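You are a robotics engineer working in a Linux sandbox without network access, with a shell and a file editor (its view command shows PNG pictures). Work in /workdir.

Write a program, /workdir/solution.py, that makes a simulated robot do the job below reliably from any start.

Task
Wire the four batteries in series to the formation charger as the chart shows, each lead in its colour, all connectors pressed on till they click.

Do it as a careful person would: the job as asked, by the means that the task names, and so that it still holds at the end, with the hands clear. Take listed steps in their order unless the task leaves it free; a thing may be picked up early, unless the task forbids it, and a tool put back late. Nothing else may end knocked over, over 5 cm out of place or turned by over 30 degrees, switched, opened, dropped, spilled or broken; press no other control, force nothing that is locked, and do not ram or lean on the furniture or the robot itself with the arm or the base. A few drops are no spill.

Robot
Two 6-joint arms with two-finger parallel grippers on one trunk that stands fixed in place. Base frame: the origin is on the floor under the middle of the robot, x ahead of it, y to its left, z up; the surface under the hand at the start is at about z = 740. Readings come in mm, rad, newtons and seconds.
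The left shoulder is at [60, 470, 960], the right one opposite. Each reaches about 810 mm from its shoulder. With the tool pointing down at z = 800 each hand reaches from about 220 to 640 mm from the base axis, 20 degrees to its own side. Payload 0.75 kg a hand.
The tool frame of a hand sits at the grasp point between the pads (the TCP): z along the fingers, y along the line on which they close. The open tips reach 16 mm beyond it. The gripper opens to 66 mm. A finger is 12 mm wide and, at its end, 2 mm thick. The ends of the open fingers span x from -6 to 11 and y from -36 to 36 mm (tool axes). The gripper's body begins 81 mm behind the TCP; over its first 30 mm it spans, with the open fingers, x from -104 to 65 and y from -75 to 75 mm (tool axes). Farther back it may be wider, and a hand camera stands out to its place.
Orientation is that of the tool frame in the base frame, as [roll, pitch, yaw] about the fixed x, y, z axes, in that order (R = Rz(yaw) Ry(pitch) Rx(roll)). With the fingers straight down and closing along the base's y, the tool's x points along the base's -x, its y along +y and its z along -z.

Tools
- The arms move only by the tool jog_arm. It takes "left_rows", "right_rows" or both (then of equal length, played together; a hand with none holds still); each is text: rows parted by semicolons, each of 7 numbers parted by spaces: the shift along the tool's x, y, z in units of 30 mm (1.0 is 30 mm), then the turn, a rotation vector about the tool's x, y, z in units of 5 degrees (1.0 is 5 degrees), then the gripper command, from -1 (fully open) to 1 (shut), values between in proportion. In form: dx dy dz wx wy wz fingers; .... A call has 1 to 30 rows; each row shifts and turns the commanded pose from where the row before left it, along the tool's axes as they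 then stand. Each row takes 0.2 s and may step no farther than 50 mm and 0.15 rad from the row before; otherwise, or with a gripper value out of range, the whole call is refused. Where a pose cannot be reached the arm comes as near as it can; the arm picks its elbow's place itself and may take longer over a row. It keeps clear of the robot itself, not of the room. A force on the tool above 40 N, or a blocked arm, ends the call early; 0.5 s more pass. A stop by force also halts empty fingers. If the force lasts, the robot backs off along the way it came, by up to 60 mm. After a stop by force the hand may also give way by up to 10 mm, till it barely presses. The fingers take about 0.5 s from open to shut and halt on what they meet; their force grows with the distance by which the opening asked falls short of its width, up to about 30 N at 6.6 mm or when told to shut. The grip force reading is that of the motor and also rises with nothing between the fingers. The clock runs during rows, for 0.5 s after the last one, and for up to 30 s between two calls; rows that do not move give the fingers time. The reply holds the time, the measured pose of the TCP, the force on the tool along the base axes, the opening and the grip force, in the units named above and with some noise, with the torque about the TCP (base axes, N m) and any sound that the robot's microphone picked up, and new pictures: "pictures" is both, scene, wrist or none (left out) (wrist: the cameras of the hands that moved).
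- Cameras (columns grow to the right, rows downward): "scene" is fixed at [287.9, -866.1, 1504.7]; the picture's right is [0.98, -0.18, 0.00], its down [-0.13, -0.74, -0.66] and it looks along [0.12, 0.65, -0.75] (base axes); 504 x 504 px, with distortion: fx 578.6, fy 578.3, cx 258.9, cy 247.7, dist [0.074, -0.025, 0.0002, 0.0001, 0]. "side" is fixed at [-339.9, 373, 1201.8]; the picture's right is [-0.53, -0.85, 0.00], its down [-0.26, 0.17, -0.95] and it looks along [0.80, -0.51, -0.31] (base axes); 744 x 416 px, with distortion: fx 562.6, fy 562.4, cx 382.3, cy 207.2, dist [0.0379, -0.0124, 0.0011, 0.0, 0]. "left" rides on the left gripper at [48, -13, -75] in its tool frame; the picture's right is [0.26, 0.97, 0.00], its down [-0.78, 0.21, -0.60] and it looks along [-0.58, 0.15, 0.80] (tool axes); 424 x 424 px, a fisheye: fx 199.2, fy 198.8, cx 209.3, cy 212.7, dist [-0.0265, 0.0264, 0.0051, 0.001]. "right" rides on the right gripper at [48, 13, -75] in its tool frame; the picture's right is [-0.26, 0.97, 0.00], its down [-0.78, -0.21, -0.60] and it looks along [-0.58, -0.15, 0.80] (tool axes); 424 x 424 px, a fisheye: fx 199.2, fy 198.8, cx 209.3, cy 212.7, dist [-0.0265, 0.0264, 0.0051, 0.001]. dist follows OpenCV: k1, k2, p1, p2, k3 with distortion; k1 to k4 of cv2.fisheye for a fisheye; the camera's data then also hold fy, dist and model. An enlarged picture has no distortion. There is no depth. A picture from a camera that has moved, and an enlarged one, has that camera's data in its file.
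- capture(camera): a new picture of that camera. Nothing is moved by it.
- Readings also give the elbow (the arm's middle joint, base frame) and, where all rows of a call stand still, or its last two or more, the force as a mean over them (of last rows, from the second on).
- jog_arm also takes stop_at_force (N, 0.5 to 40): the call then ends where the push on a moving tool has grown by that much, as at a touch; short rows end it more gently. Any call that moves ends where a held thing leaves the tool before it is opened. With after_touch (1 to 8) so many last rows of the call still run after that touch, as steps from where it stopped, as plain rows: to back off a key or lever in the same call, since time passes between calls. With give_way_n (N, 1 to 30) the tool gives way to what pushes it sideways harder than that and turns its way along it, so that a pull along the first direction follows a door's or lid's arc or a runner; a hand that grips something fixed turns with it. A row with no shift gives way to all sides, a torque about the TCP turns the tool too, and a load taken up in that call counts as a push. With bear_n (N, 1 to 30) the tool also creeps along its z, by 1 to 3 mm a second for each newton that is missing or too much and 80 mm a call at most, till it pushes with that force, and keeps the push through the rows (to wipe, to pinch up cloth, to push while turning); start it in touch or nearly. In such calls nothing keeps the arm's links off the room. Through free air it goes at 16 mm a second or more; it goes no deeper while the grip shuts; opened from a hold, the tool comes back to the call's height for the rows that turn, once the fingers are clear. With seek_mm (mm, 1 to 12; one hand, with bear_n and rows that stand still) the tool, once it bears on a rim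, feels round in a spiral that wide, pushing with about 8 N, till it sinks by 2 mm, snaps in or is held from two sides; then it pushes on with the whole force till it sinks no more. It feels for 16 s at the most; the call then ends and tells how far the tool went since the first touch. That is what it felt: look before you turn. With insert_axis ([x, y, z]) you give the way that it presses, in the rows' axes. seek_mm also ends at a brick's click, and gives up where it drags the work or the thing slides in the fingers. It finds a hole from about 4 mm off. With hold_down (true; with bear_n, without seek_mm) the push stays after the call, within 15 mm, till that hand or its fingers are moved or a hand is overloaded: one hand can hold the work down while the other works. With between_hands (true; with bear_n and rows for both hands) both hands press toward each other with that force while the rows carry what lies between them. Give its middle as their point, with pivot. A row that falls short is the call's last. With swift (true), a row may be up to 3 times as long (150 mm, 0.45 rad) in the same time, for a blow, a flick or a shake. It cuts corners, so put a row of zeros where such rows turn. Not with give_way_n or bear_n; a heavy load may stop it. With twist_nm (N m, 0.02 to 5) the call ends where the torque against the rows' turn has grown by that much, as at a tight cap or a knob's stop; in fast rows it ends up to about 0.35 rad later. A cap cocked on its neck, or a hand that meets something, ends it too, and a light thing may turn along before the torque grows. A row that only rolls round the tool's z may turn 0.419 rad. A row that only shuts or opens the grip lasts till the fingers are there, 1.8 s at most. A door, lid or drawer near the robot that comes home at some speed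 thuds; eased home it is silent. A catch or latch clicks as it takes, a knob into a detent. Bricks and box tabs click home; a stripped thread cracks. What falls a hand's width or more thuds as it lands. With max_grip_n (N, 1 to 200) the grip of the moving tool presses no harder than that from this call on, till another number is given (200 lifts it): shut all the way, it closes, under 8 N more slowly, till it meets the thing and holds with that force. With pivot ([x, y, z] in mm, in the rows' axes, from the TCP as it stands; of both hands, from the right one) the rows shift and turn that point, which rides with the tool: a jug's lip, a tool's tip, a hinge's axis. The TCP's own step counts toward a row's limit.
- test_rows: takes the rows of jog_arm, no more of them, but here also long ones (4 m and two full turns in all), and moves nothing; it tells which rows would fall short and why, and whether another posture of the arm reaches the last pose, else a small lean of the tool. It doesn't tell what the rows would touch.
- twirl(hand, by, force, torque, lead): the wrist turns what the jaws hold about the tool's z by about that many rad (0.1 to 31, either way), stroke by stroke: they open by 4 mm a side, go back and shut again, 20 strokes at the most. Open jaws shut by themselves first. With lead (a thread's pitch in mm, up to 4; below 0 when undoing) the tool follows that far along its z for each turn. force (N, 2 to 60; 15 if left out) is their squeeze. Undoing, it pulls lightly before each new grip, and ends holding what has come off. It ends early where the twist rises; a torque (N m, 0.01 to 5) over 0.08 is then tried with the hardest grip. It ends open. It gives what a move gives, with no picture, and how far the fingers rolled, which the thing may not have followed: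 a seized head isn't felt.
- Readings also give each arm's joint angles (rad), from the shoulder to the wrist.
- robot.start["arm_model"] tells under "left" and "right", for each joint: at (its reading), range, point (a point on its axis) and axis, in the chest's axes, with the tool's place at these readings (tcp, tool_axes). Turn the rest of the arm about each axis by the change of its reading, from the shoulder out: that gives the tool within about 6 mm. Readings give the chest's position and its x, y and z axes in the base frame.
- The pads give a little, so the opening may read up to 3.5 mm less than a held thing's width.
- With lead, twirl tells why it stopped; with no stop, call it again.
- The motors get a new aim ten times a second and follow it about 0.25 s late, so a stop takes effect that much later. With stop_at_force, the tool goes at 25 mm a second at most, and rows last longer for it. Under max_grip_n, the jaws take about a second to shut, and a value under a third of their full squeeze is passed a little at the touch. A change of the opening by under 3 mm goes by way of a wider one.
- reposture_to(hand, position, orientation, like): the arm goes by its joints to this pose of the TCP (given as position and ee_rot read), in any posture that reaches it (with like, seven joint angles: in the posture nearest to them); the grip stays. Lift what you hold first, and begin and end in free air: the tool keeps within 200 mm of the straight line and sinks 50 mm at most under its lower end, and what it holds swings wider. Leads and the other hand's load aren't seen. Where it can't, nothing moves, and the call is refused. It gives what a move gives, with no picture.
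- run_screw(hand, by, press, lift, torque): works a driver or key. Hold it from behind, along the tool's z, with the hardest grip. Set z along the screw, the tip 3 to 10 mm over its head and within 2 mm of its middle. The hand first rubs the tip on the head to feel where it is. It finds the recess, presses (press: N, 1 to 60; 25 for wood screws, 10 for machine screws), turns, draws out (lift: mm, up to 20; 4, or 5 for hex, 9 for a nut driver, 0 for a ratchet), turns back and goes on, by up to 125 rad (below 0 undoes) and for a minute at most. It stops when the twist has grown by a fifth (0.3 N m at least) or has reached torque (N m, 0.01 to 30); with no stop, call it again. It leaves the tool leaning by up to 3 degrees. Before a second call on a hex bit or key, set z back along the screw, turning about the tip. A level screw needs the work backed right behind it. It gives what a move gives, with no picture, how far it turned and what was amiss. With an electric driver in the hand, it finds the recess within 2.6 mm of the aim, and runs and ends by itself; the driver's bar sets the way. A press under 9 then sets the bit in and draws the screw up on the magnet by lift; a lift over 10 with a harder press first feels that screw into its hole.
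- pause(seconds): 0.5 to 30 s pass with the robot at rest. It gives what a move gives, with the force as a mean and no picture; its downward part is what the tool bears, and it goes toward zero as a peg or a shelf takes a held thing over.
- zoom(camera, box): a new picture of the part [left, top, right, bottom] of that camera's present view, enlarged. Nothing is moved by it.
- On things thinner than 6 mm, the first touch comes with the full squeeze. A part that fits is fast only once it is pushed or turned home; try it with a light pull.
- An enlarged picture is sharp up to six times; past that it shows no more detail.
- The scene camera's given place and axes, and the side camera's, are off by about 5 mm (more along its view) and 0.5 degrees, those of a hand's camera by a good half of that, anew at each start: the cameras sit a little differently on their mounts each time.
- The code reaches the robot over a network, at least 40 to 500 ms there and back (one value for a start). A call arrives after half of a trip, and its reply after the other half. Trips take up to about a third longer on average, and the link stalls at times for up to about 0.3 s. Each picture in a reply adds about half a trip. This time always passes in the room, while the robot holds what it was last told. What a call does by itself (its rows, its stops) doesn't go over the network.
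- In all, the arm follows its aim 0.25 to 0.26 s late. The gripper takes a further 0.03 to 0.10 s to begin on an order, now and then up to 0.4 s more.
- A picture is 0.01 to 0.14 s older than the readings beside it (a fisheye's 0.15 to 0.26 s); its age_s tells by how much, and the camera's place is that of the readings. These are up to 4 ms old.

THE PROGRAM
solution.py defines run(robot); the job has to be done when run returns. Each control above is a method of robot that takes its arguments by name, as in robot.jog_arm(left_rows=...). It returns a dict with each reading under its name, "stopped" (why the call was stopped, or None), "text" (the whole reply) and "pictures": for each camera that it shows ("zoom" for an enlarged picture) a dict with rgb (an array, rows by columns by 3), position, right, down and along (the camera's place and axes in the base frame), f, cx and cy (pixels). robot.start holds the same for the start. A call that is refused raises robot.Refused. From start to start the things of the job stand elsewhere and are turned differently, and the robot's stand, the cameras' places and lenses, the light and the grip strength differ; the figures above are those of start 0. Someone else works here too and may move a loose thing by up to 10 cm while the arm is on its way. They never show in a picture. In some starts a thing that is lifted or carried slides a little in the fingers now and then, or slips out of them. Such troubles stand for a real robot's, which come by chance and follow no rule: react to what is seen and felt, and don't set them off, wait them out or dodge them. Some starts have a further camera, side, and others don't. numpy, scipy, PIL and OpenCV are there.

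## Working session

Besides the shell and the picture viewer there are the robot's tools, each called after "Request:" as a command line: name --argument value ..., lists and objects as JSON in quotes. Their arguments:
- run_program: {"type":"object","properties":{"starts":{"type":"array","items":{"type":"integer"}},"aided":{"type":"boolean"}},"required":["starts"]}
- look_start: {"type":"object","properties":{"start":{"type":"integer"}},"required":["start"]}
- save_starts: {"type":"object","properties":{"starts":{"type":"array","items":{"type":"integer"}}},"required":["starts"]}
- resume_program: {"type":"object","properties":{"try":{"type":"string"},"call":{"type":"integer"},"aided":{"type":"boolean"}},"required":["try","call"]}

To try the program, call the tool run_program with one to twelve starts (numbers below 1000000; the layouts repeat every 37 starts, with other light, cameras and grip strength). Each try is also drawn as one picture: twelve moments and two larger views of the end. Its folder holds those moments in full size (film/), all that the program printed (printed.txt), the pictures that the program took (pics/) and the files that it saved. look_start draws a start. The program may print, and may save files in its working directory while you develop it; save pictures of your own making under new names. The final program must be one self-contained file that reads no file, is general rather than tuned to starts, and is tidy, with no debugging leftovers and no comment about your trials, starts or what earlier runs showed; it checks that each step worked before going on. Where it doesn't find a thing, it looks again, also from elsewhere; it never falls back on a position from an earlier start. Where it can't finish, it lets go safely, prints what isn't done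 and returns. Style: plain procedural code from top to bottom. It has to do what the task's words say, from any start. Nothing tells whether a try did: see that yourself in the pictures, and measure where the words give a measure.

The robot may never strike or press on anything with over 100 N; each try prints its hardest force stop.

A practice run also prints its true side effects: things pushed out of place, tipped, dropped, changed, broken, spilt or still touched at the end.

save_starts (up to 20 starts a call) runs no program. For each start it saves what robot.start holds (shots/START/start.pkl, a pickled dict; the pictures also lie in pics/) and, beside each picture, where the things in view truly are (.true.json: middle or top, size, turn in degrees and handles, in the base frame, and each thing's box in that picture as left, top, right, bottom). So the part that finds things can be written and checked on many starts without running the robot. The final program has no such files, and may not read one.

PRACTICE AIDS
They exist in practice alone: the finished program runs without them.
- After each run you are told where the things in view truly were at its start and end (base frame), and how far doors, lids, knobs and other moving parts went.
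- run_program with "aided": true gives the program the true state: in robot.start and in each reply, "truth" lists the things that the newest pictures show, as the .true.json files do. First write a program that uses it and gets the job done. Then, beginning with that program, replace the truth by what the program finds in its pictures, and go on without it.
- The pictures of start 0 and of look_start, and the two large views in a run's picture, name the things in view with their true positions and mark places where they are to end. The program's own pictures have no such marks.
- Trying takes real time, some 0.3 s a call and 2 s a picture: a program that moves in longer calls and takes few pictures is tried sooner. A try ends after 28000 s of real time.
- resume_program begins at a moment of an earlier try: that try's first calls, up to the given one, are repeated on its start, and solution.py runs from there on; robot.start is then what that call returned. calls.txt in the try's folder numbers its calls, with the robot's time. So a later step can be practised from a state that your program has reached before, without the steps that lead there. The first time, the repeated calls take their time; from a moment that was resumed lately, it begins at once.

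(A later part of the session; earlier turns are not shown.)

```bash
cd /workdir && ls && wc -l src/* && cat build.sh lg.sh && cat src/a_base.py
```

```text
build.sh
cal18.pkl
cal18p.pkl
caldata.pkl
calobs.pkl
cam.py
core.py
data17_18.pkl
data17_33.pkl
exp.py
fake.py
fixes.json
kin.py
lg.sh
lib0.py
m1.py
m10.py
m11.py
m12.py
m13.py
m14.py
m15.py
m16.py
m17.py
m18.py
m19.py
m2.py
m20.py
m21.py
m22.py
m23.py
m24.py
m25.py
m26.py
m27.py
m28.py
m29.py
m3.py
m30.py
m4.py
m5.py
m6.py
m7.py
m8.py
m9.py
mont.py
n1.py
n2.py
n3.py
n4.py
n5.py
n6.py
n7.py
p1.py
p2.py
p3.py
p4.py
p5.py
pics
q1.py
q2.py
q3.py
runs
sheet.py
shots
solution.py
src
src_v1
src_v2
src_v3
start0
tr.py
view
vis.py
  368 src/a_base.py
  129 src/b_air.py
  146 src/b_cal.py
  358 src/c_see.py
  173 src/d_plan.py
   27 src/dev.py
  205 src/e_act.py
  150 src/exp.py
   92 src/f_job.py
  113 src/hooks.py
   23 src/z_run.py
 1784 total
#!/bin/bash
# ./build.sh         -> dev build (core + run + dev hooks);  ./build.sh X.py -> core + run + dev + X.py ; ./build.sh final
cd /workdir/src; cat [a-y]_*.py > ../core.py
if [ "$1" = final ]; then cat ../core.py z_run.py > ../solution.py; else cat ../core.py z_run.py dev.py ${1:-hooks.py} > ../solution.py; fi
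python3 -m pyflakes ../solution.py 2>/dev/null | head; python3 -c "import ast;ast.parse(open('../solution.py').read())"
#!/bin/bash
# compact log: lg.sh run start [from] [to]
awk -v a=${3:-0} -v b=${4:-99999} '/^\[[0-9]+s/{t=substr($1,2)+0} t>=a&&t<=b' runs/$1_start$2/log.txt | sed -e 's/it sank and bears again, or is held fro/sank/' -e 's/ off 0.0//' -e 's/ cpu [0-9]*$//'
"""Wires four batteries in series to the formation charger.

Each arm first calibrates itself on the batteries' yellow vent caps. Then the program looks for the
connectors, picks them up one by one, presses each on its post till it clicks and checks the result.
Lengths are in mm and angles in rad; a pose is a 4 x 4 matrix.
"""
from types import SimpleNamespace as Record

import cv2
import numpy as np
from scipy.optimize import least_squares
from scipy.spatial import cKDTree
from scipy.spatial.transform import Rotation

TABLE = 740.0

# The battery tray and the charger, in their own frame: its origin is on the floor under the tray's middle.
CAPS = np.array([(x, side * (31.3 + 19.5 * k), 829.2) for x in (-23, 23) for side in (-1, 1) for k in range(6)])
POSTS = {'A+': (-62, 124), 'A-': (-62, 36), 'B+': (-62, -36), 'B-': (-62, -124), 'C+': (62, -124),
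         'C-': (62, -36), 'D+': (62, 36), 'D-': (62, 124), 'charger+': (-62, 220), 'charger-': (62, 220)}
POST_TOP, POST_FOOT, SEAT = 843.0, 828.5, 830.0
LINKS = [Record(colour=colour, posts=posts, outward=np.radians(outward)) for colour, posts, outward in (
    ('black', ('C-', 'D+'), 0), ('black', ('A-', 'B+'), 180), ('black', ('B-', 'C+'), -90),
    ('blue', ('D-', 'charger-'), 0), ('red', ('charger+', 'A+'), 180))]
LOOKOUTS = {'right': [(-110, -170), (0, -200), (120, -170), (170, -340), (20, -370), (-120, -340)],
            'left': [(-115, 250), (-110, 410), (0, 335), (90, 420), (120, 250)],
            'strips': [(-120, -30), (-120, 130), (140, 130), (140, -30)]}
BLOCKS = [((-97, -162, TABLE), (97, 162, 777)), ((-84, -136, TABLE), (84, 136, 826)),
          ((-30, -150, TABLE), (30, 150, 831)), ((-98, 186, TABLE), (98, 314, 827))]
BENCH = (-188, -470), (420, 485)
NEIGHBOURS = [((-200, -900, 0), (500, -474, 775)), ((70, -900, 0), (500, -520, 870)), ((240, -1100, 0), (500, -595, 1010)),
              ((-200, 540, 0), (500, 900, 770)), ((-200, 600, 0), (500, 1000, 900))]

# A connector, in its own frame: z runs from the mouth to the top, x along the boot that holds the cable.
RADIUS, HEIGHT, BOOT_LEVEL, BOOT_RADIUS, BOOT_END = 11.0, 33.0, 20.0, 3.6, 21.0
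CABLE_ROOT, CABLE_LENGTH, CABLE_RADIUS = 18.0, 220.0, 2.3
COLOURS = ('black', 'red', 'blue')

# The arms
JOINT_LOW = np.array([-2.95, -1.70, 0.42, -2.95, 0.25, -2.95])
JOINT_HIGH = np.array([2.95, 1.21, 2.90, 2.95, 2.10, 2.95])
UPPER_ARM, FOREARM, HAND = np.array([60.0, 0.0, 300.0]), 300.0, 199.7
JOINT_SAG = np.array([0.0, 4.0, 2.5, 11.0, 5.0, 0.0]) / 1e5
JOINT_PLAY = np.array([0.002, 0.013, 0.007, 0.0015, 0.0022, 0.0022])
JOINT_STIFFNESS = np.array([76e3, 275e3, 300e3, 50e3, 115e3, 30e3])
DOWN = np.diag([-1.0, 1.0, -1.0])
UP = np.array([0.0, 0.0, 1.0])
FULL_OPENING, PICK_OPENING = 66.0, 31.0
PINCH, TOP_PINCH = np.array([2.9, 0.0, 12.7]), 30.2
HEADINGS = np.radians(np.arange(0, 360, 7.5))
FINGER_DEPTHS = [0, 4, 9, 15, 22, 32, 43, 55, 68, 80]

world = Record(robot=None, reply=None, arms=[], fixture=None, matches=[], chart=None, chart_width=None, loose=[], plugged={},
               failed_grasps=[], set_down=[], clicks=0)


# ---------------------------------------------------------------- geometry

def unit(v):
    return v / (np.linalg.norm(v, axis=-1, keepdims=True) + 1e-12)


def norm(v):
    return np.linalg.norm(v, axis=-1)


def turn(axis, angle):
    """Rotation matrices about the x, y or z axis (0, 1, 2)."""
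    angle = np.asarray(angle, float)
    i, j = (axis + 1) % 3, (axis + 2) % 3
    R = np.zeros(angle.shape + (3, 3))
    R[..., axis, axis] = 1
    R[..., i, i] = R[..., j, j] = np.cos(angle)
    R[..., j, i] = np.sin(angle)
    R[..., i, j] = -np.sin(angle)
    return R


def pose(p=(0, 0, 0), R=np.eye(3)):
    p, R = np.asarray(p, float), np.asarray(R, float)
    T = np.zeros(np.broadcast_shapes(p.shape[:-1], R.shape[:-2]) + (4, 4))
    T[..., :3, :3], T[..., :3, 3], T[..., 3, 3] = R, p, 1
    return T


def inverse(T):
    R = np.swapaxes(T[..., :3, :3], -1, -2)
    return pose(-(R @ T[..., :3, 3:])[..., 0], R)


def nudge(x):
    """The pose that a shift and a rotation vector make."""
    return pose(x[:3], Rotation.from_rotvec(x[3:6]).as_matrix())


def place(T, points):
    """Points of T's frame, given in the outer frame."""
    points = np.asarray(points, float)
    if points.ndim == 1:
        return T[..., :3, :3] @ points + T[..., :3, 3]
    return points @ np.swapaxes(T[..., :3, :3], -1, -2) + T[..., None, :3, 3]


def shifted(T, shift):
    return pose(T[..., :3, 3] + shift, T[..., :3, :3])


def shifted_to(points, z):
    return np.concatenate([points[..., :2], np.full(points.shape[:-1] + (1,), float(z))], -1)


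def combinations(*values):
    return [v.ravel() for v in np.meshgrid(*values, indexing='ij')]


# ---------------------------------------------------------------- kinematics

def chain(arm, q):
    """The elbow's and the wrist's place and the tool's pose at these joint angles."""
    upper = turn(2, arm.side * q[..., 0]) @ turn(1, q[..., 1])
    fore = upper @ turn(1, q[..., 2])
    R = fore @ turn(2, arm.side * q[..., 3]) @ turn(1, q[..., 4]) @ turn(2, arm.side * q[..., 5])
    elbow = arm.shoulder + upper @ UPPER_ARM
    wrist = elbow + FOREARM * fore[..., 2]
    return elbow, wrist, pose(wrist + HAND * R[..., 2], R)


def forward(arm, q):
    return chain(arm, q)[2]


def solve(arm, T):
    """Joint angles for a tool pose; NaN where it is out of reach."""
    w = T[..., :3, 3] - HAND * T[..., :3, 2] - arm.shoulder
    upper, bend = norm(UPPER_ARM), np.arctan2(UPPER_ARM[0], UPPER_ARM[2])
    azimuth = np.arctan2(w[..., 1], w[..., 0])
    cosine = (norm(w) ** 2 - upper ** 2 - FOREARM ** 2) / (2 * upper * FOREARM)
    elbow = np.arccos(np.where(abs(cosine) <= 1, cosine, np.nan))
    lift = np.arctan2(norm(w[..., :2]), w[..., 2]) - np.arctan2(FOREARM * np.sin(elbow), upper + FOREARM * np.cos(elbow))
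    M = np.swapaxes(turn(2, azimuth) @ turn(1, lift + elbow), -1, -2) @ T[..., :3, :3]
    return np.stack([arm.side * azimuth, lift - bend, elbow + bend, arm.side * np.arctan2(M[..., 1, 2], M[..., 0, 2]),
                     np.arccos(np.clip(M[..., 2, 2], -1, 1)), arm.side * np.arctan2(M[..., 2, 1], -M[..., 2, 0])], -1)


def slack(arm, q):
    """How far the joints are from their limits; negative where a pose can't be taken."""
    read = q - arm.offset
    return np.nan_to_num(np.minimum(read - JOINT_LOW, JOINT_HIGH - read).min(-1), nan=-1.0)


def jacobian(arm, q):
    T, moved = forward(arm, q), forward(arm, q + 1e-5 * np.eye(6))
    spin = Rotation.from_matrix(moved[:, :3, :3] @ T[:3, :3].T).as_rotvec()
    return np.hstack([moved[:, :3, 3] - T[:3, 3], spin]).T / 1e-5


def sag(arm, q):
    """How far the motors' aim has to lead for the hand's weight."""
    height = place(forward(arm, q + 1e-4 * np.eye(7, 6)), (0, 0, -130))[:, 2]
    return JOINT_SAG * (height[:6] - height[6]) / 1e-4


def new_arm(name, start):
    side = -1 if name == 'left' else 1
    right, along = unit(np.array([-0.256 * side, 0.9667, 0])), unit(np.array([-0.5768, -0.1527 * side, 0.8025]))
    down = unit(np.cross(along, right))
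    mount = pose((48.2, 12.7 * side, -75), np.column_stack([np.cross(down, along), down, along]))
    shoulder = np.add(start['chest position'], start['arm_model'][name]['point'][1]).round()
    return Record(name=name, side=side, shoulder=shoulder, mount=mount, mount_error=np.zeros(6), offset=np.zeros(6),
                  read=None, aim=None, way=np.zeros(6), lead=np.zeros(6), play=JOINT_PLAY.copy(), opening=FULL_OPENING,
                  optics=None, parked=False, table_colour=np.array([157.0, 175.0, 152.0]))


def joints(arm):
    """The true joint angles."""
    return arm.read + arm.offset


def tool(arm):
    return forward(arm, joints(arm))


# ---------------------------------------------------------------- motion

def note(reply):
    """Takes in the readings of a reply."""
    world.reply = reply
    world.clicks += 'snap' in str(reply.get('heard'))
    for arm in world.arms:
        R = Rotation.from_euler('xyz', reply[arm.name + '_ee_rot']).as_matrix()
        given = np.delete(reply[arm.name + '_joint angles'], 2)
        q = solve(arm, pose(reply[arm.name + '_position'], R))
        arm.read = q if np.all(abs(q - given) < 0.03) else given
    return reply


def resume(arm):
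    """Sets the commanded pose anew, to where the arm stands."""
    reply = world.reply
    arm.aim, arm.way, arm.lead = arm.read, np.zeros(6), np.zeros(6)
    try:
        note(world.robot.reposture_to(hand=arm.name, position=reply[arm.name + '_position'], orientation=reply[arm.name + '_ee_rot'],
                                      like=reply[arm.name + '_joint angles']))
    except world.robot.Refused:
        arm.aim = arm.read + sag(arm, arm.read)


def send(arm, aims, rest=1):
    """Jogs through these motor aims, one a row; tells whether all rows ran."""
    fingers, arm.parked = f'{1 - 2 * arm.opening / FULL_OPENING:.3f}', False
    rows, T = [], forward(arm, arm.aim)
    for aim in aims:
        step = inverse(T) @ forward(arm, aim)
        spin = Rotation.from_matrix(step[:3, :3]).as_rotvec()
        parts = int(max(norm(step[:3, 3]) / 48, norm(spin) / 0.145)) + 1
        for part in range(parts):
            shift = Rotation.from_rotvec(-spin * part / parts).apply(step[:3, 3]) / parts
            rows.append(' '.join(f'{v:.5f}' for v in [*shift / 30, *np.degrees(spin / parts) / 5]) + ' ' + fingers)
        T, arm.aim = T @ step, aim
    rows += ['0 0 0 0 0 0 ' + fingers] * rest
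    for first in range(0, len(rows), 30):
        if note(world.robot.jog_arm(**{arm.name + '_rows': ';'.join(rows[first:first + 30])}))['stopped']:
            arm.aim, arm.way, arm.lead = arm.read, np.zeros(6), np.zeros(6)
            return False
    return True


def follow(arm, path, speed=35.0, rest=1, force=None):
    """Moves along a path of true joint angles at `speed` mm a row, with the aim ahead by the joints' sag and friction.

    A move in touch with something gives the `force` to bear down with; a move in free air teaches how far ahead to aim.
    """
    if not np.isfinite(path).all():
        return False
    path, way = np.vstack([joints(arm), path]), arm.way
    T = forward(arm, path)
    spin = Rotation.from_matrix(np.swapaxes(T[:-1, :3, :3], 1, 2) @ T[1:, :3, :3]).magnitude()
    length = np.maximum(np.maximum(norm(np.diff(T[:, :3, 3], axis=0)) / speed, spin / 0.13), abs(np.diff(path, axis=0)).max(1) / 0.15)
    length = np.concatenate([[0], np.cumsum(length + 1e-9)])
    marks = np.linspace(0, length[-1], int(length[-1]) + 2)
    path = np.column_stack([np.interp(marks, length, column) for column in path.T])
    push = -jacobian(arm, path[-1])[2] * force / JOINT_STIFFNESS if force else 0
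    aims = []
    for step, q in zip(np.diff(path, axis=0), path[1:]):
        arm.way = np.where(abs(step) > 0.0003, np.sign(step), arm.way)
        aims.append(q - arm.offset + sag(arm, q) + arm.lead + arm.way * arm.play + push)
    if not send(arm, aims, rest):
        return False
    if force is None:
        if abs(path[-1] - path[0]).max() < 0.1:
            change = 0.3 * (arm.way * way < 0) * arm.way * np.clip(path[-1] - joints(arm), -0.01, 0.01)
            arm.play = np.clip(arm.play + change, 0.3 * JOINT_PLAY, 2.5 * JOINT_PLAY)
        arm.lead = arm.aim - arm.read - sag(arm, joints(arm)) - arm.way * arm.play
        if abs(arm.lead).max() > 0.06:
            resume(arm)
    return True


def straight(arm, goal):
    """The joint path on which the tool goes straight to the pose `goal`."""
    start = tool(arm)
    spin = Rotation.from_matrix(start[:3, :3].T @ goal[:3, :3]).as_rotvec()
    part = np.linspace(0, 1, int(max(norm(goal[:3, 3] - start[:3, 3]) / 8, norm(spin) / 0.05)) + 2)[1:, None]
    return solve(arm, pose(start[:3, 3] + part * (goal[:3, 3] - start[:3, 3]), start[:3, :3] @ Rotation.from_rotvec(part * spin).as_matrix()))


def glide(arm, goal, speed=12.0, rest=1, force=None):
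    path = straight(arm, goal)
    if slack(arm, path).min() < -0.09 or abs(np.diff(np.vstack([joints(arm), path]), axis=0)).max() > 0.5:
        return False
    return follow(arm, path, speed, rest, force)


def creep(arm, goal, point, force=None):
    """A fine step to `goal`, exact for a point of the tool; the wrist spares the stickier joints a change of direction."""
    q, now, weight = joints(arm), tool(arm), np.array([1, 1, 0.6, 40, 40, 40])
    J = jacobian(arm, q)
    J[:3] += np.cross(J[3:].T, now[:3, :3] @ point).T
    error = weight * np.append(place(goal, point) - place(now, point), Rotation.from_matrix(goal[:3, :3] @ now[:3, :3].T).as_rotvec())
    J = weight[:, None] * J
    steps = [np.linalg.solve((J * free).T @ (J * free) + 30 * np.eye(6), (J * free).T @ error)
             for free in np.column_stack(combinations([1, 0], [1, 0], [1, 0], [1], [1], [1]))]
    costs = [norm(J @ step - error) + 0.35 * norm(J[:3] * arm.play * (step * arm.way < -0.0003)).sum() for step in steps]
    return follow(arm, [q + steps[np.argmin(costs)]], 4.0, 1, force)


def settle(arm, goal, point, tolerance):
    """Corrects what the friction has left of the way to `goal`; tells how far off a point of the tool still is."""
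    for tries_left in range(4, -1, -1):
        error = norm((place(tool(arm), point) - place(goal, point)) * (1, 1, 0.5))
        if error < tolerance or not tries_left or not creep(arm, goal, point):
            return error


def grip(arm, opening, rest=2):
    arm.opening = opening
    send(arm, [], rest)
    return world.reply[arm.name + '_width']


# ---------------------------------------------------------------- cameras

def picture_of(arm, picture):
    """A picture of the hand's camera, with the joint angles and the opening at which it was taken."""
    axes = Rotation.from_matrix(np.column_stack([picture[k] for k in ('right', 'down', 'along')])).as_matrix()
    view = Record(arm=arm, rgb=np.asarray(picture['rgb']), read=arm.read, width=world.reply[arm.name + '_width'],
                  lens=inverse(forward(arm, arm.read) @ arm.mount) @ pose(picture['position'], axes),
                  focal=np.array([picture['f'], picture.get('fy', picture['f'])]), middle=np.array([picture['cx'], picture['cy']]) - 0.5,
                  fisheye=np.array(picture['dist']) if picture.get('model') == 'fisheye' else None)
    aim_view(view)
    return view


def aim_view(view):
    view.tool = forward(view.arm, view.read + view.arm.offset)
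    view.pose = view.tool @ view.arm.mount @ nudge(view.arm.mount_error) @ view.lens


def capture(arm):
    view = picture_of(arm, world.robot.capture(camera=arm.name)['pictures'][arm.name])
    arm.optics = view
    return view


def close_up(arm, target, radius):
    """An enlarged picture of the ball of this radius round `target`."""
    local = place(inverse(tool(arm) @ arm.mount @ nudge(arm.mount_error)), target)
    size = np.array(arm.optics.rgb.shape[1::-1])
    half = np.clip(arm.optics.focal[0] * radius / norm(local), 36, 120)
    middle = np.clip(pixels(arm.optics, local), half, size - half)
    box = [int(v) for v in (*(middle - half), *(middle + half))]
    return classify(picture_of(arm, world.robot.zoom(camera=arm.name, box=box)['pictures']['zoom']))


def bent(view, angle):
    k, square = view.fisheye, angle * angle
    return angle * (1 + square * (k[0] + square * (k[1] + square * (k[2] + square * k[3]))))


def pixels(view, local):
    """Where points given in the camera's axes lie in the picture."""
    if view.fisheye is None:
        return local[..., :2] / np.maximum(local[..., 2:], 1e-3) * view.focal + view.middle
    radius = norm(local[..., :2]) + 1e-9
    return local[..., :2] * (bent(view, np.arctan2(radius, local[..., 2])) / radius)[..., None] * view.focal + view.middle


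def project(view, points):
    return pixels(view, (points - view.pose[:3, 3]) @ view.pose[:3, :3])


def rays(view, uv):
    """The directions, in the base frame, in which these pixels look."""
    xy = (np.asarray(uv, float) - view.middle) / view.focal
    if view.fisheye is None:
        local = unit(np.concatenate([xy, np.ones_like(xy[..., :1])], -1))
    else:
        angles = np.linspace(0, 1.6, 400)
        angle = np.interp(norm(xy), bent(view, angles), angles)[..., None]
        local = np.concatenate([unit(xy) * np.sin(angle), np.cos(angle)], -1)
    return local @ view.pose[:3, :3].T


def on_level(view, uv, z):
    direction = rays(view, uv)
    return view.pose[:3, 3] + direction * ((z - view.pose[2, 3]) / np.minimum(direction[..., 2], -1e-3))[..., None]
```

```bash
cd /workdir && cat src/b_air.py src/b_cal.py
```

```text
# ---------------------------------------------------------------- keeping clear

def finger_points(opening, margin=0.0):
    """Points on the fingers' surfaces in the tool's frame, by finger, by depth behind the tip and round the section."""
    side, depth, across, outward = combinations([-1, 1], FINGER_DEPTHS, [0, 0.5, 1], [0, 1])
    back, front = -2.2 - 0.32 * depth - margin, 8 + 0.18 * depth + np.interp(depth, [55, 68], [0, 7]) + margin
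    inner, outer = opening / 2 + 0.08 * depth - margin, opening / 2 + 2.3 + 0.38 * depth + margin
    return np.column_stack([back + across * (front - back), side * (inner + outward * (outer - inner)), 16 - depth + margin * (depth == 0)])


def body_balls(arm):
    """Balls (x, y, z, radius) that cover the gripper's rail, motor and cameras, in the tool's frame."""
    rail = [(x, y, -98, 18) for x in (-10, 10) for y in range(-60, 61, 20)]
    roots = [(x, y, -72, 16) for x in (-10, 10) for y in (-40, -20, 20, 40)]
    big_camera = [(x, y, z, 23) for x, z in ((-108, -127), (-78, -146), (-50, -150)) for y in (-10, 10)]
    return np.array(rail + roots + big_camera + [(54, 14 * arm.side, -83, 15), (0, 0, -135, 42), (0, 0, -185, 50)], float)


def box_distance(points, low, high):
    out = np.maximum(np.subtract(low, points), np.subtract(points, high))
    return norm(np.maximum(out, 0)) + np.minimum(out.max(-1), 0)


def pillar_distance(points, x, y, radius, top):
    out = np.stack([np.hypot(points[..., 0] - x, points[..., 1] - y) - radius, points[..., 2] - top], -1)
    return norm(np.maximum(out, 0)) + np.minimum(out.max(-1), 0)


def rod_distance(points, a, b, radius):
    part = np.clip((points - a) @ (b - a) / max((b - a) @ (b - a), 1e-6), 0, 1)
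    return norm(points - a - part[..., None] * (b - a)) - radius


def fixture_distance(points):
    """How far points are from the tray, the batteries and the charger."""
    return np.min([box_distance(place(inverse(world.fixture), points), low, high) for low, high in BLOCKS], axis=0)


def room_distance(points, spare=None, posts=True):
    """How far points are from all that stands fast; the post named `spare` doesn't count."""
    distances = [points[..., 2] - TABLE, box_distance(points, (-400, -900, 0), (195, 900, 838))]
    distances += [pillar_distance(points, *arm.shoulder[:2], 95, 1000) for arm in world.arms]
    if world.fixture is not None:
        local = place(inverse(world.fixture), points)
        distances += [box_distance(local, low, high) for low, high in BLOCKS + NEIGHBOURS]
        for name, (x, y) in POSTS.items() if posts else ():
            distances.append(pillar_distance(local, x, y, 12.5, POST_FOOT + 0.5))
            if name != spare:
                distances.append(pillar_distance(local, x, y, *((14, POST_FOOT + 35) if name in world.plugged else (6, POST_TOP))))
    if world.chart is not None:
        local = place(inverse(world.chart), points)
        board = 0.94 * local[..., 0] - 0.34 * (local[..., 2] - TABLE)
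        distances.append(np.maximum(box_distance(local, (0, -world.chart_width, 0), (210, world.chart_width, 1012)), -board))
    return np.min(distances, axis=0)


def loose_distance(points, spare=None):
    """How far points are from the connectors that lie about, but for `spare`."""
    distances = [np.full(points.shape[:-1], 500.0)]
    for other in world.loose:
        if other is not spare:
            distances += [rod_distance(points, *place(other.pose, [(0, 0, 7), (0, 0, 26)]), 13),
                          rod_distance(points, *place(other.pose, [(0, 0, 20), (18, 0, 20)]), 4)]
    return np.min(distances, axis=0)


def body_clearance(arm, q, post=None, spare=None):
    """The least gap between the room and the gripper's body or the forearm."""
    elbow, wrist, T = chain(arm, q)
    balls = body_balls(arm)
    forearm = wrist[..., None, :] + np.linspace(0.15, 0.75, 4)[:, None] * (elbow - wrist)[..., None, :]
    points = np.concatenate([place(T, balls[:, :3]), forearm], -2)
    gaps = np.minimum(room_distance(points, post), loose_distance(points, spare))
    return (gaps - np.append(balls[:, 3], [42] * 4)).min(-1)


def finger_clearance(T, opening, post=None, spare=None):
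    points = place(T, finger_points(opening))
    return np.minimum(room_distance(points, post), loose_distance(points, spare)).min(-1)


def clearance(arm, q):
    """The least gap between the room and the arm."""
    tips = place(forward(arm, q), finger_points(arm.opening)[1::6])
    return np.minimum(body_clearance(arm, q), np.minimum(room_distance(tips), loose_distance(tips)).min(-1) - 5)


def between(corners):
    """A joint path through these joint angles, in small steps."""
    return np.vstack([np.linspace(a, b, int(abs(b - a).max() / 0.04) + 2) for a, b in zip(corners, corners[1:])])


def travel(arm, goal, room=45.0):
    """Takes the empty hand to these joint angles, as high over everything as needed."""
    start, best = joints(arm), None
    for lift in (0, 0.1, 0.2, 0.35, 0.5, 0.7):
        rise = np.array([0, -lift, 0, 0, 0, 0])
        path = between([start, np.maximum(start + rise, JOINT_LOW), np.maximum(goal + rise, JOINT_LOW), goal])
        gaps, tips = clearance(arm, path), forward(arm, path)[:, :3, 3]
        needed = np.minimum(room, np.minimum(gaps[0] + 0.3 * norm(tips - tips[0]), gaps[-1] + 0.3 * norm(tips - tips[-1])))
        lack = (needed - gaps).max()
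        if best is None or lack < best[0] - 1:
            best = lack, path, gaps.min() - min(gaps[0], gaps[-1], 10)
        if lack < 3:
            break
    return best[2] > -3 and follow(arm, best[1], 45.0, rest=2)


def park(arm):
    arm.parked = arm.parked or travel(arm, solve(arm, pose(arm.shoulder + (260, 0, 110), DOWN)))


def make_way(arm):
    """Parks the other arm."""
    park(world.arms[arm is world.arms[0]])


def vantage_points(arm, target, distances, room=30.0):
    """Joint angles from which the hand's camera has `target` in free view, and the lines of sight."""
    heading, tilt, roll, distance = combinations(np.radians(np.arange(0, 360, 20)), np.radians([-40, -25, -12, 0, 15, 30, 45]),
                                                 np.radians([-35, -18, 0, 18, 35]), distances)
    R = turn(2, heading) @ turn(1, -tilt) @ turn(0, roll) @ DOWN
    sight = R @ unit(np.array([-0.24, -0.08 * arm.side, 0.97]))
    q = solve(arm, pose(target - R @ arm.mount[:3, 3] - distance[:, None] * sight, R))
    good = (slack(arm, q) > 0.08) & (q[:, 4] > 0.45) & (sight[:, 2] < -0.55) & (abs(q[:, 3]) < 1.3)
    good[good] = clearance(arm, q[good]) > room
    return q[good], sight[good]


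# ---------------------------------------------------------------- calibration

def find_caps(view):
    """The middles of the yellow spots that are as large as a vent cap."""
    rgb = view.rgb.astype(np.float32)
    yellow = np.minimum(rgb[..., 0], rgb[..., 1]) - rgb[..., 2]
    peak = cv2.dilate(cv2.GaussianBlur(yellow, (0, 0), 0.8), np.ones((9, 9)))
    mask = (yellow > 0.15 * (rgb.max(2) + 10)) & (yellow > 25) & (yellow > 0.55 * peak)
    _, _, stats, uv = cv2.connectedComponentsWithStats(mask.astype(np.uint8), connectivity=4)
    uv, area = uv[1:], stats[1:, 4]
    steep = np.clip(-rays(view, uv)[:, 2], 0.01, 1)
    distance = (view.pose[2, 3] - CAPS[0, 2]) / steep
    expected = (133 * steep + 39 * np.sqrt(1 - steep ** 2)) * (view.focal[0] / distance) ** 2
    return uv[(steep > 0.4) & (area > 6) & (area > 0.55 * expected) & (area < 1.9 * expected)]


def match_caps(view, reach):
    """Pairs the yellow spots with the pattern of caps, within `reach` of where it is expected."""
    uv = find_caps(view)
    if len(uv) < 12:
        return None
    frame = pose() if world.fixture is None else world.fixture
    spots = place(inverse(frame), on_level(view, uv, CAPS[0, 2]))[:, :2]
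    tree = cKDTree(spots)
    scale, angle, spot, cap = combinations(np.linspace(0.88, 1.12, 5), np.radians(np.arange(-24, 25, 3)), np.arange(len(uv)), [0, 6, 12, 18])
    R = turn(2, angle)[:, :2, :2] * scale[:, None, None]
    guesses = (CAPS[None, :, :2] - CAPS[cap, None, :2]) @ np.swapaxes(R, 1, 2) + spots[spot, None]
    guesses = guesses[norm(guesses.mean(1)) < reach]
    if not len(guesses):
        return None
    distance, nearest = tree.query(guesses)
    best = None
    for k in np.argsort(-np.clip(1 - (distance / 7) ** 2, 0, 1).sum(1))[:40:4]:
        good, partner, x = distance[k] < 7, nearest[k], np.zeros(6)
        caps = place(frame, np.column_stack([CAPS[:, :2] + guesses[k].mean(0), CAPS[:, 2]]))
        middle = caps.mean(0)
        for tolerance in (5, 3, 2):
            if good.sum() < 8:
                break
            x = least_squares(lambda x: np.append(project(view, middle + place(nudge(x), caps[good] - middle)) - uv[partner[good]],
                                                  x / (100, 100, 50, 0.3, 0.3, 1)), x, loss='soft_l1').x
            moved = middle + place(nudge(x), caps - middle)
            miss, partner = cKDTree(rays(view, uv)).query(unit(moved - view.pose[:3, 3]))
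            good = miss * norm(moved - view.pose[:3, 3]) < tolerance
        else:
            if best is None or good.sum() > len(best.marks):
                best = Record(view=view, marks=CAPS[good], uv=uv[partner[good]], middle=moved.mean(0), caps=True)
    return best if best is not None and len(best.marks) >= 12 else None


def match_posts(view):
    """Finds the bright tops of the posts near where they are expected."""
    across = np.arange(-13, 13.1, 0.25)
    patch, hand = np.column_stack(combinations(across, across, [POST_TOP])), hand_mask(view)
    radius = norm(patch[:, :2]).reshape(len(across), -1)[24:-24, 24:-24]
    disc, ring = ramp(radius, 5.0, 4.4), ramp(radius, 7.0, 6.5) - ramp(radius, 5.0, 4.4)
    pattern = (disc / disc.sum() - 0.5 * ring / ring.sum()).astype(np.float32)
    marks, uv = [], []
    for x, y in POSTS.values():
        points = place(world.fixture, patch + (x, y, 0))
        way, at = points.mean(0) - view.pose[:3, 3], project(view, points)
        if way[2] < -0.6 * norm(way) and norm(way) < 270 and sample(hand, at, 255).mean() < 20:
            score = cv2.matchTemplate(sample(view.rgb, at).min(1).reshape(len(across), -1).astype(np.float32), pattern, cv2.TM_CCORR)
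            off = (np.array(np.unravel_index(score.argmax(), score.shape)) - 24) / 4
            if abs(off).max() < 5.5 and score.max() > 70:
                marks.append((x, y, POST_TOP))
                uv.append(project(view, place(world.fixture, np.append(off + (x, y), POST_TOP))))
    return Record(view=view, marks=np.array(marks), uv=np.array(uv), caps=False) if marks else None


def calibrate():
    """Fits the joints' offsets, the cameras' mounts, the tray's place and the caps' seeming height to all marks seen so far."""
    spread = np.concatenate([np.tile([0.04] * 6 + [2.0, 2.0, 3.0] + [0.005] * 3, 2), [300, 300, 0.02, 1.5]])
    prior = np.concatenate([np.zeros(24), world.matches[0].middle[:2], [0, 0]])

    def misses(x):
        for arm, part in zip(world.arms, (x[:12], x[12:24])):
            arm.offset, arm.mount_error = part[:6].copy(), part[6:].copy()
        world.fixture = pose((x[24], x[25], 0), turn(2, x[26]))
        for match in world.matches:
            aim_view(match.view)
            match.miss = project(match.view, place(world.fixture, match.marks + match.caps * x[27] * UP)) - match.uv
        return np.concatenate([match.miss.ravel() / (0.65 if match.caps else 0.4) for match in world.matches] + [(x - prior) / spread])

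    rough = least_squares(misses, prior, x_scale=spread, method='lm').x
    misses(least_squares(misses, rough, x_scale=spread, loss='soft_l1', max_nfev=12).x)
    errors = [np.median(norm(match.miss)) * match.caps for match in world.matches]
    if len(errors) > 4 and max(errors) > 1.3 + 2 * np.median(errors):
        del world.matches[np.argmax(errors)]
        calibrate()


def sight_fixture(arm, reach):
    """Takes a picture and, if it shows the caps, improves the calibration with it."""
    view = capture(arm)
    match = match_caps(view, reach)
    if match is not None:
        world.matches.append(match)
        calibrate()
    return view, match is not None


def find_fixture():
    """Looks over the table from several places till the caps are found."""
    left, right = world.arms
    for arm, x, y, heading in ((right, 400, -150, 0.3), (left, 400, 60, -0.3), (right, 450, -280, 0.3), (right, 350, -50, 0.5),
                               (left, 450, 200, -0.3), (right, 480, -120, 0.6), (left, 450, -20, -0.7)):
        travel(arm, solve(arm, pose((x, y, 1000), turn(2, heading) @ turn(1, -0.1) @ DOWN)))
        if sight_fixture(arm, 2000)[1]:
            world.chart, world.chart_width = world.fixture @ pose((150, 0, 0)), 400.0
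            return arm
        park(arm)
    return None


def varied_postures(arm, spot, distances, count):
    """Postures that differ as much as they can, from which the hand's camera looks down on a spot of the tray's frame."""
    q, sight = vantage_points(arm, place(world.fixture, (*spot, POST_FOOT)), distances, room=55)
    good = (sight[:, 2] < max(-0.85, np.percentile(sight[:, 2], 40))) & (abs(q[:, 5]) < 2.4)
    q, sight = q[good], sight[good]
    scaled = q * (3, 2, 2, 1, 1.5, 0.6)
    chosen = [np.argmin(sight[:, 2] + 0.3 * abs(q[:, 3]) + 0.3 * abs(q[:, 5]))]
    while len(chosen) < count:
        chosen.append(norm(scaled[:, None] - scaled[chosen]).min(1).argmax())
    return list(q[chosen])


def calibrate_arm(arm):
    """Calibrates an arm on the caps, then more finely on the posts; gives the pictures, or None if too few show the caps."""
    postures = varied_postures(arm, (0, -25 * arm.side), [190, 240], 14)
    views, found = [], 0
    for q in postures[:1] + sorted(postures[1:7], key=lambda q: q[5]) + postures[7:]:
        if found < 7 and travel(arm, q, 60):
            view, seen = sight_fixture(arm, 70 if found < 3 else 25)
            views.append(view)
            found += seen
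    if found < 4:
        return None
    for q in sorted(varied_postures(arm, (0, 190 if arm.name == 'left' else -90), [150, 190], 3), key=lambda q: -q[5]):
        if travel(arm, q, 60):
            views.append(capture(arm))
    for view in views:
        aim_view(view)
    world.matches += filter(None, map(match_posts, views))
    calibrate()
    return views
```

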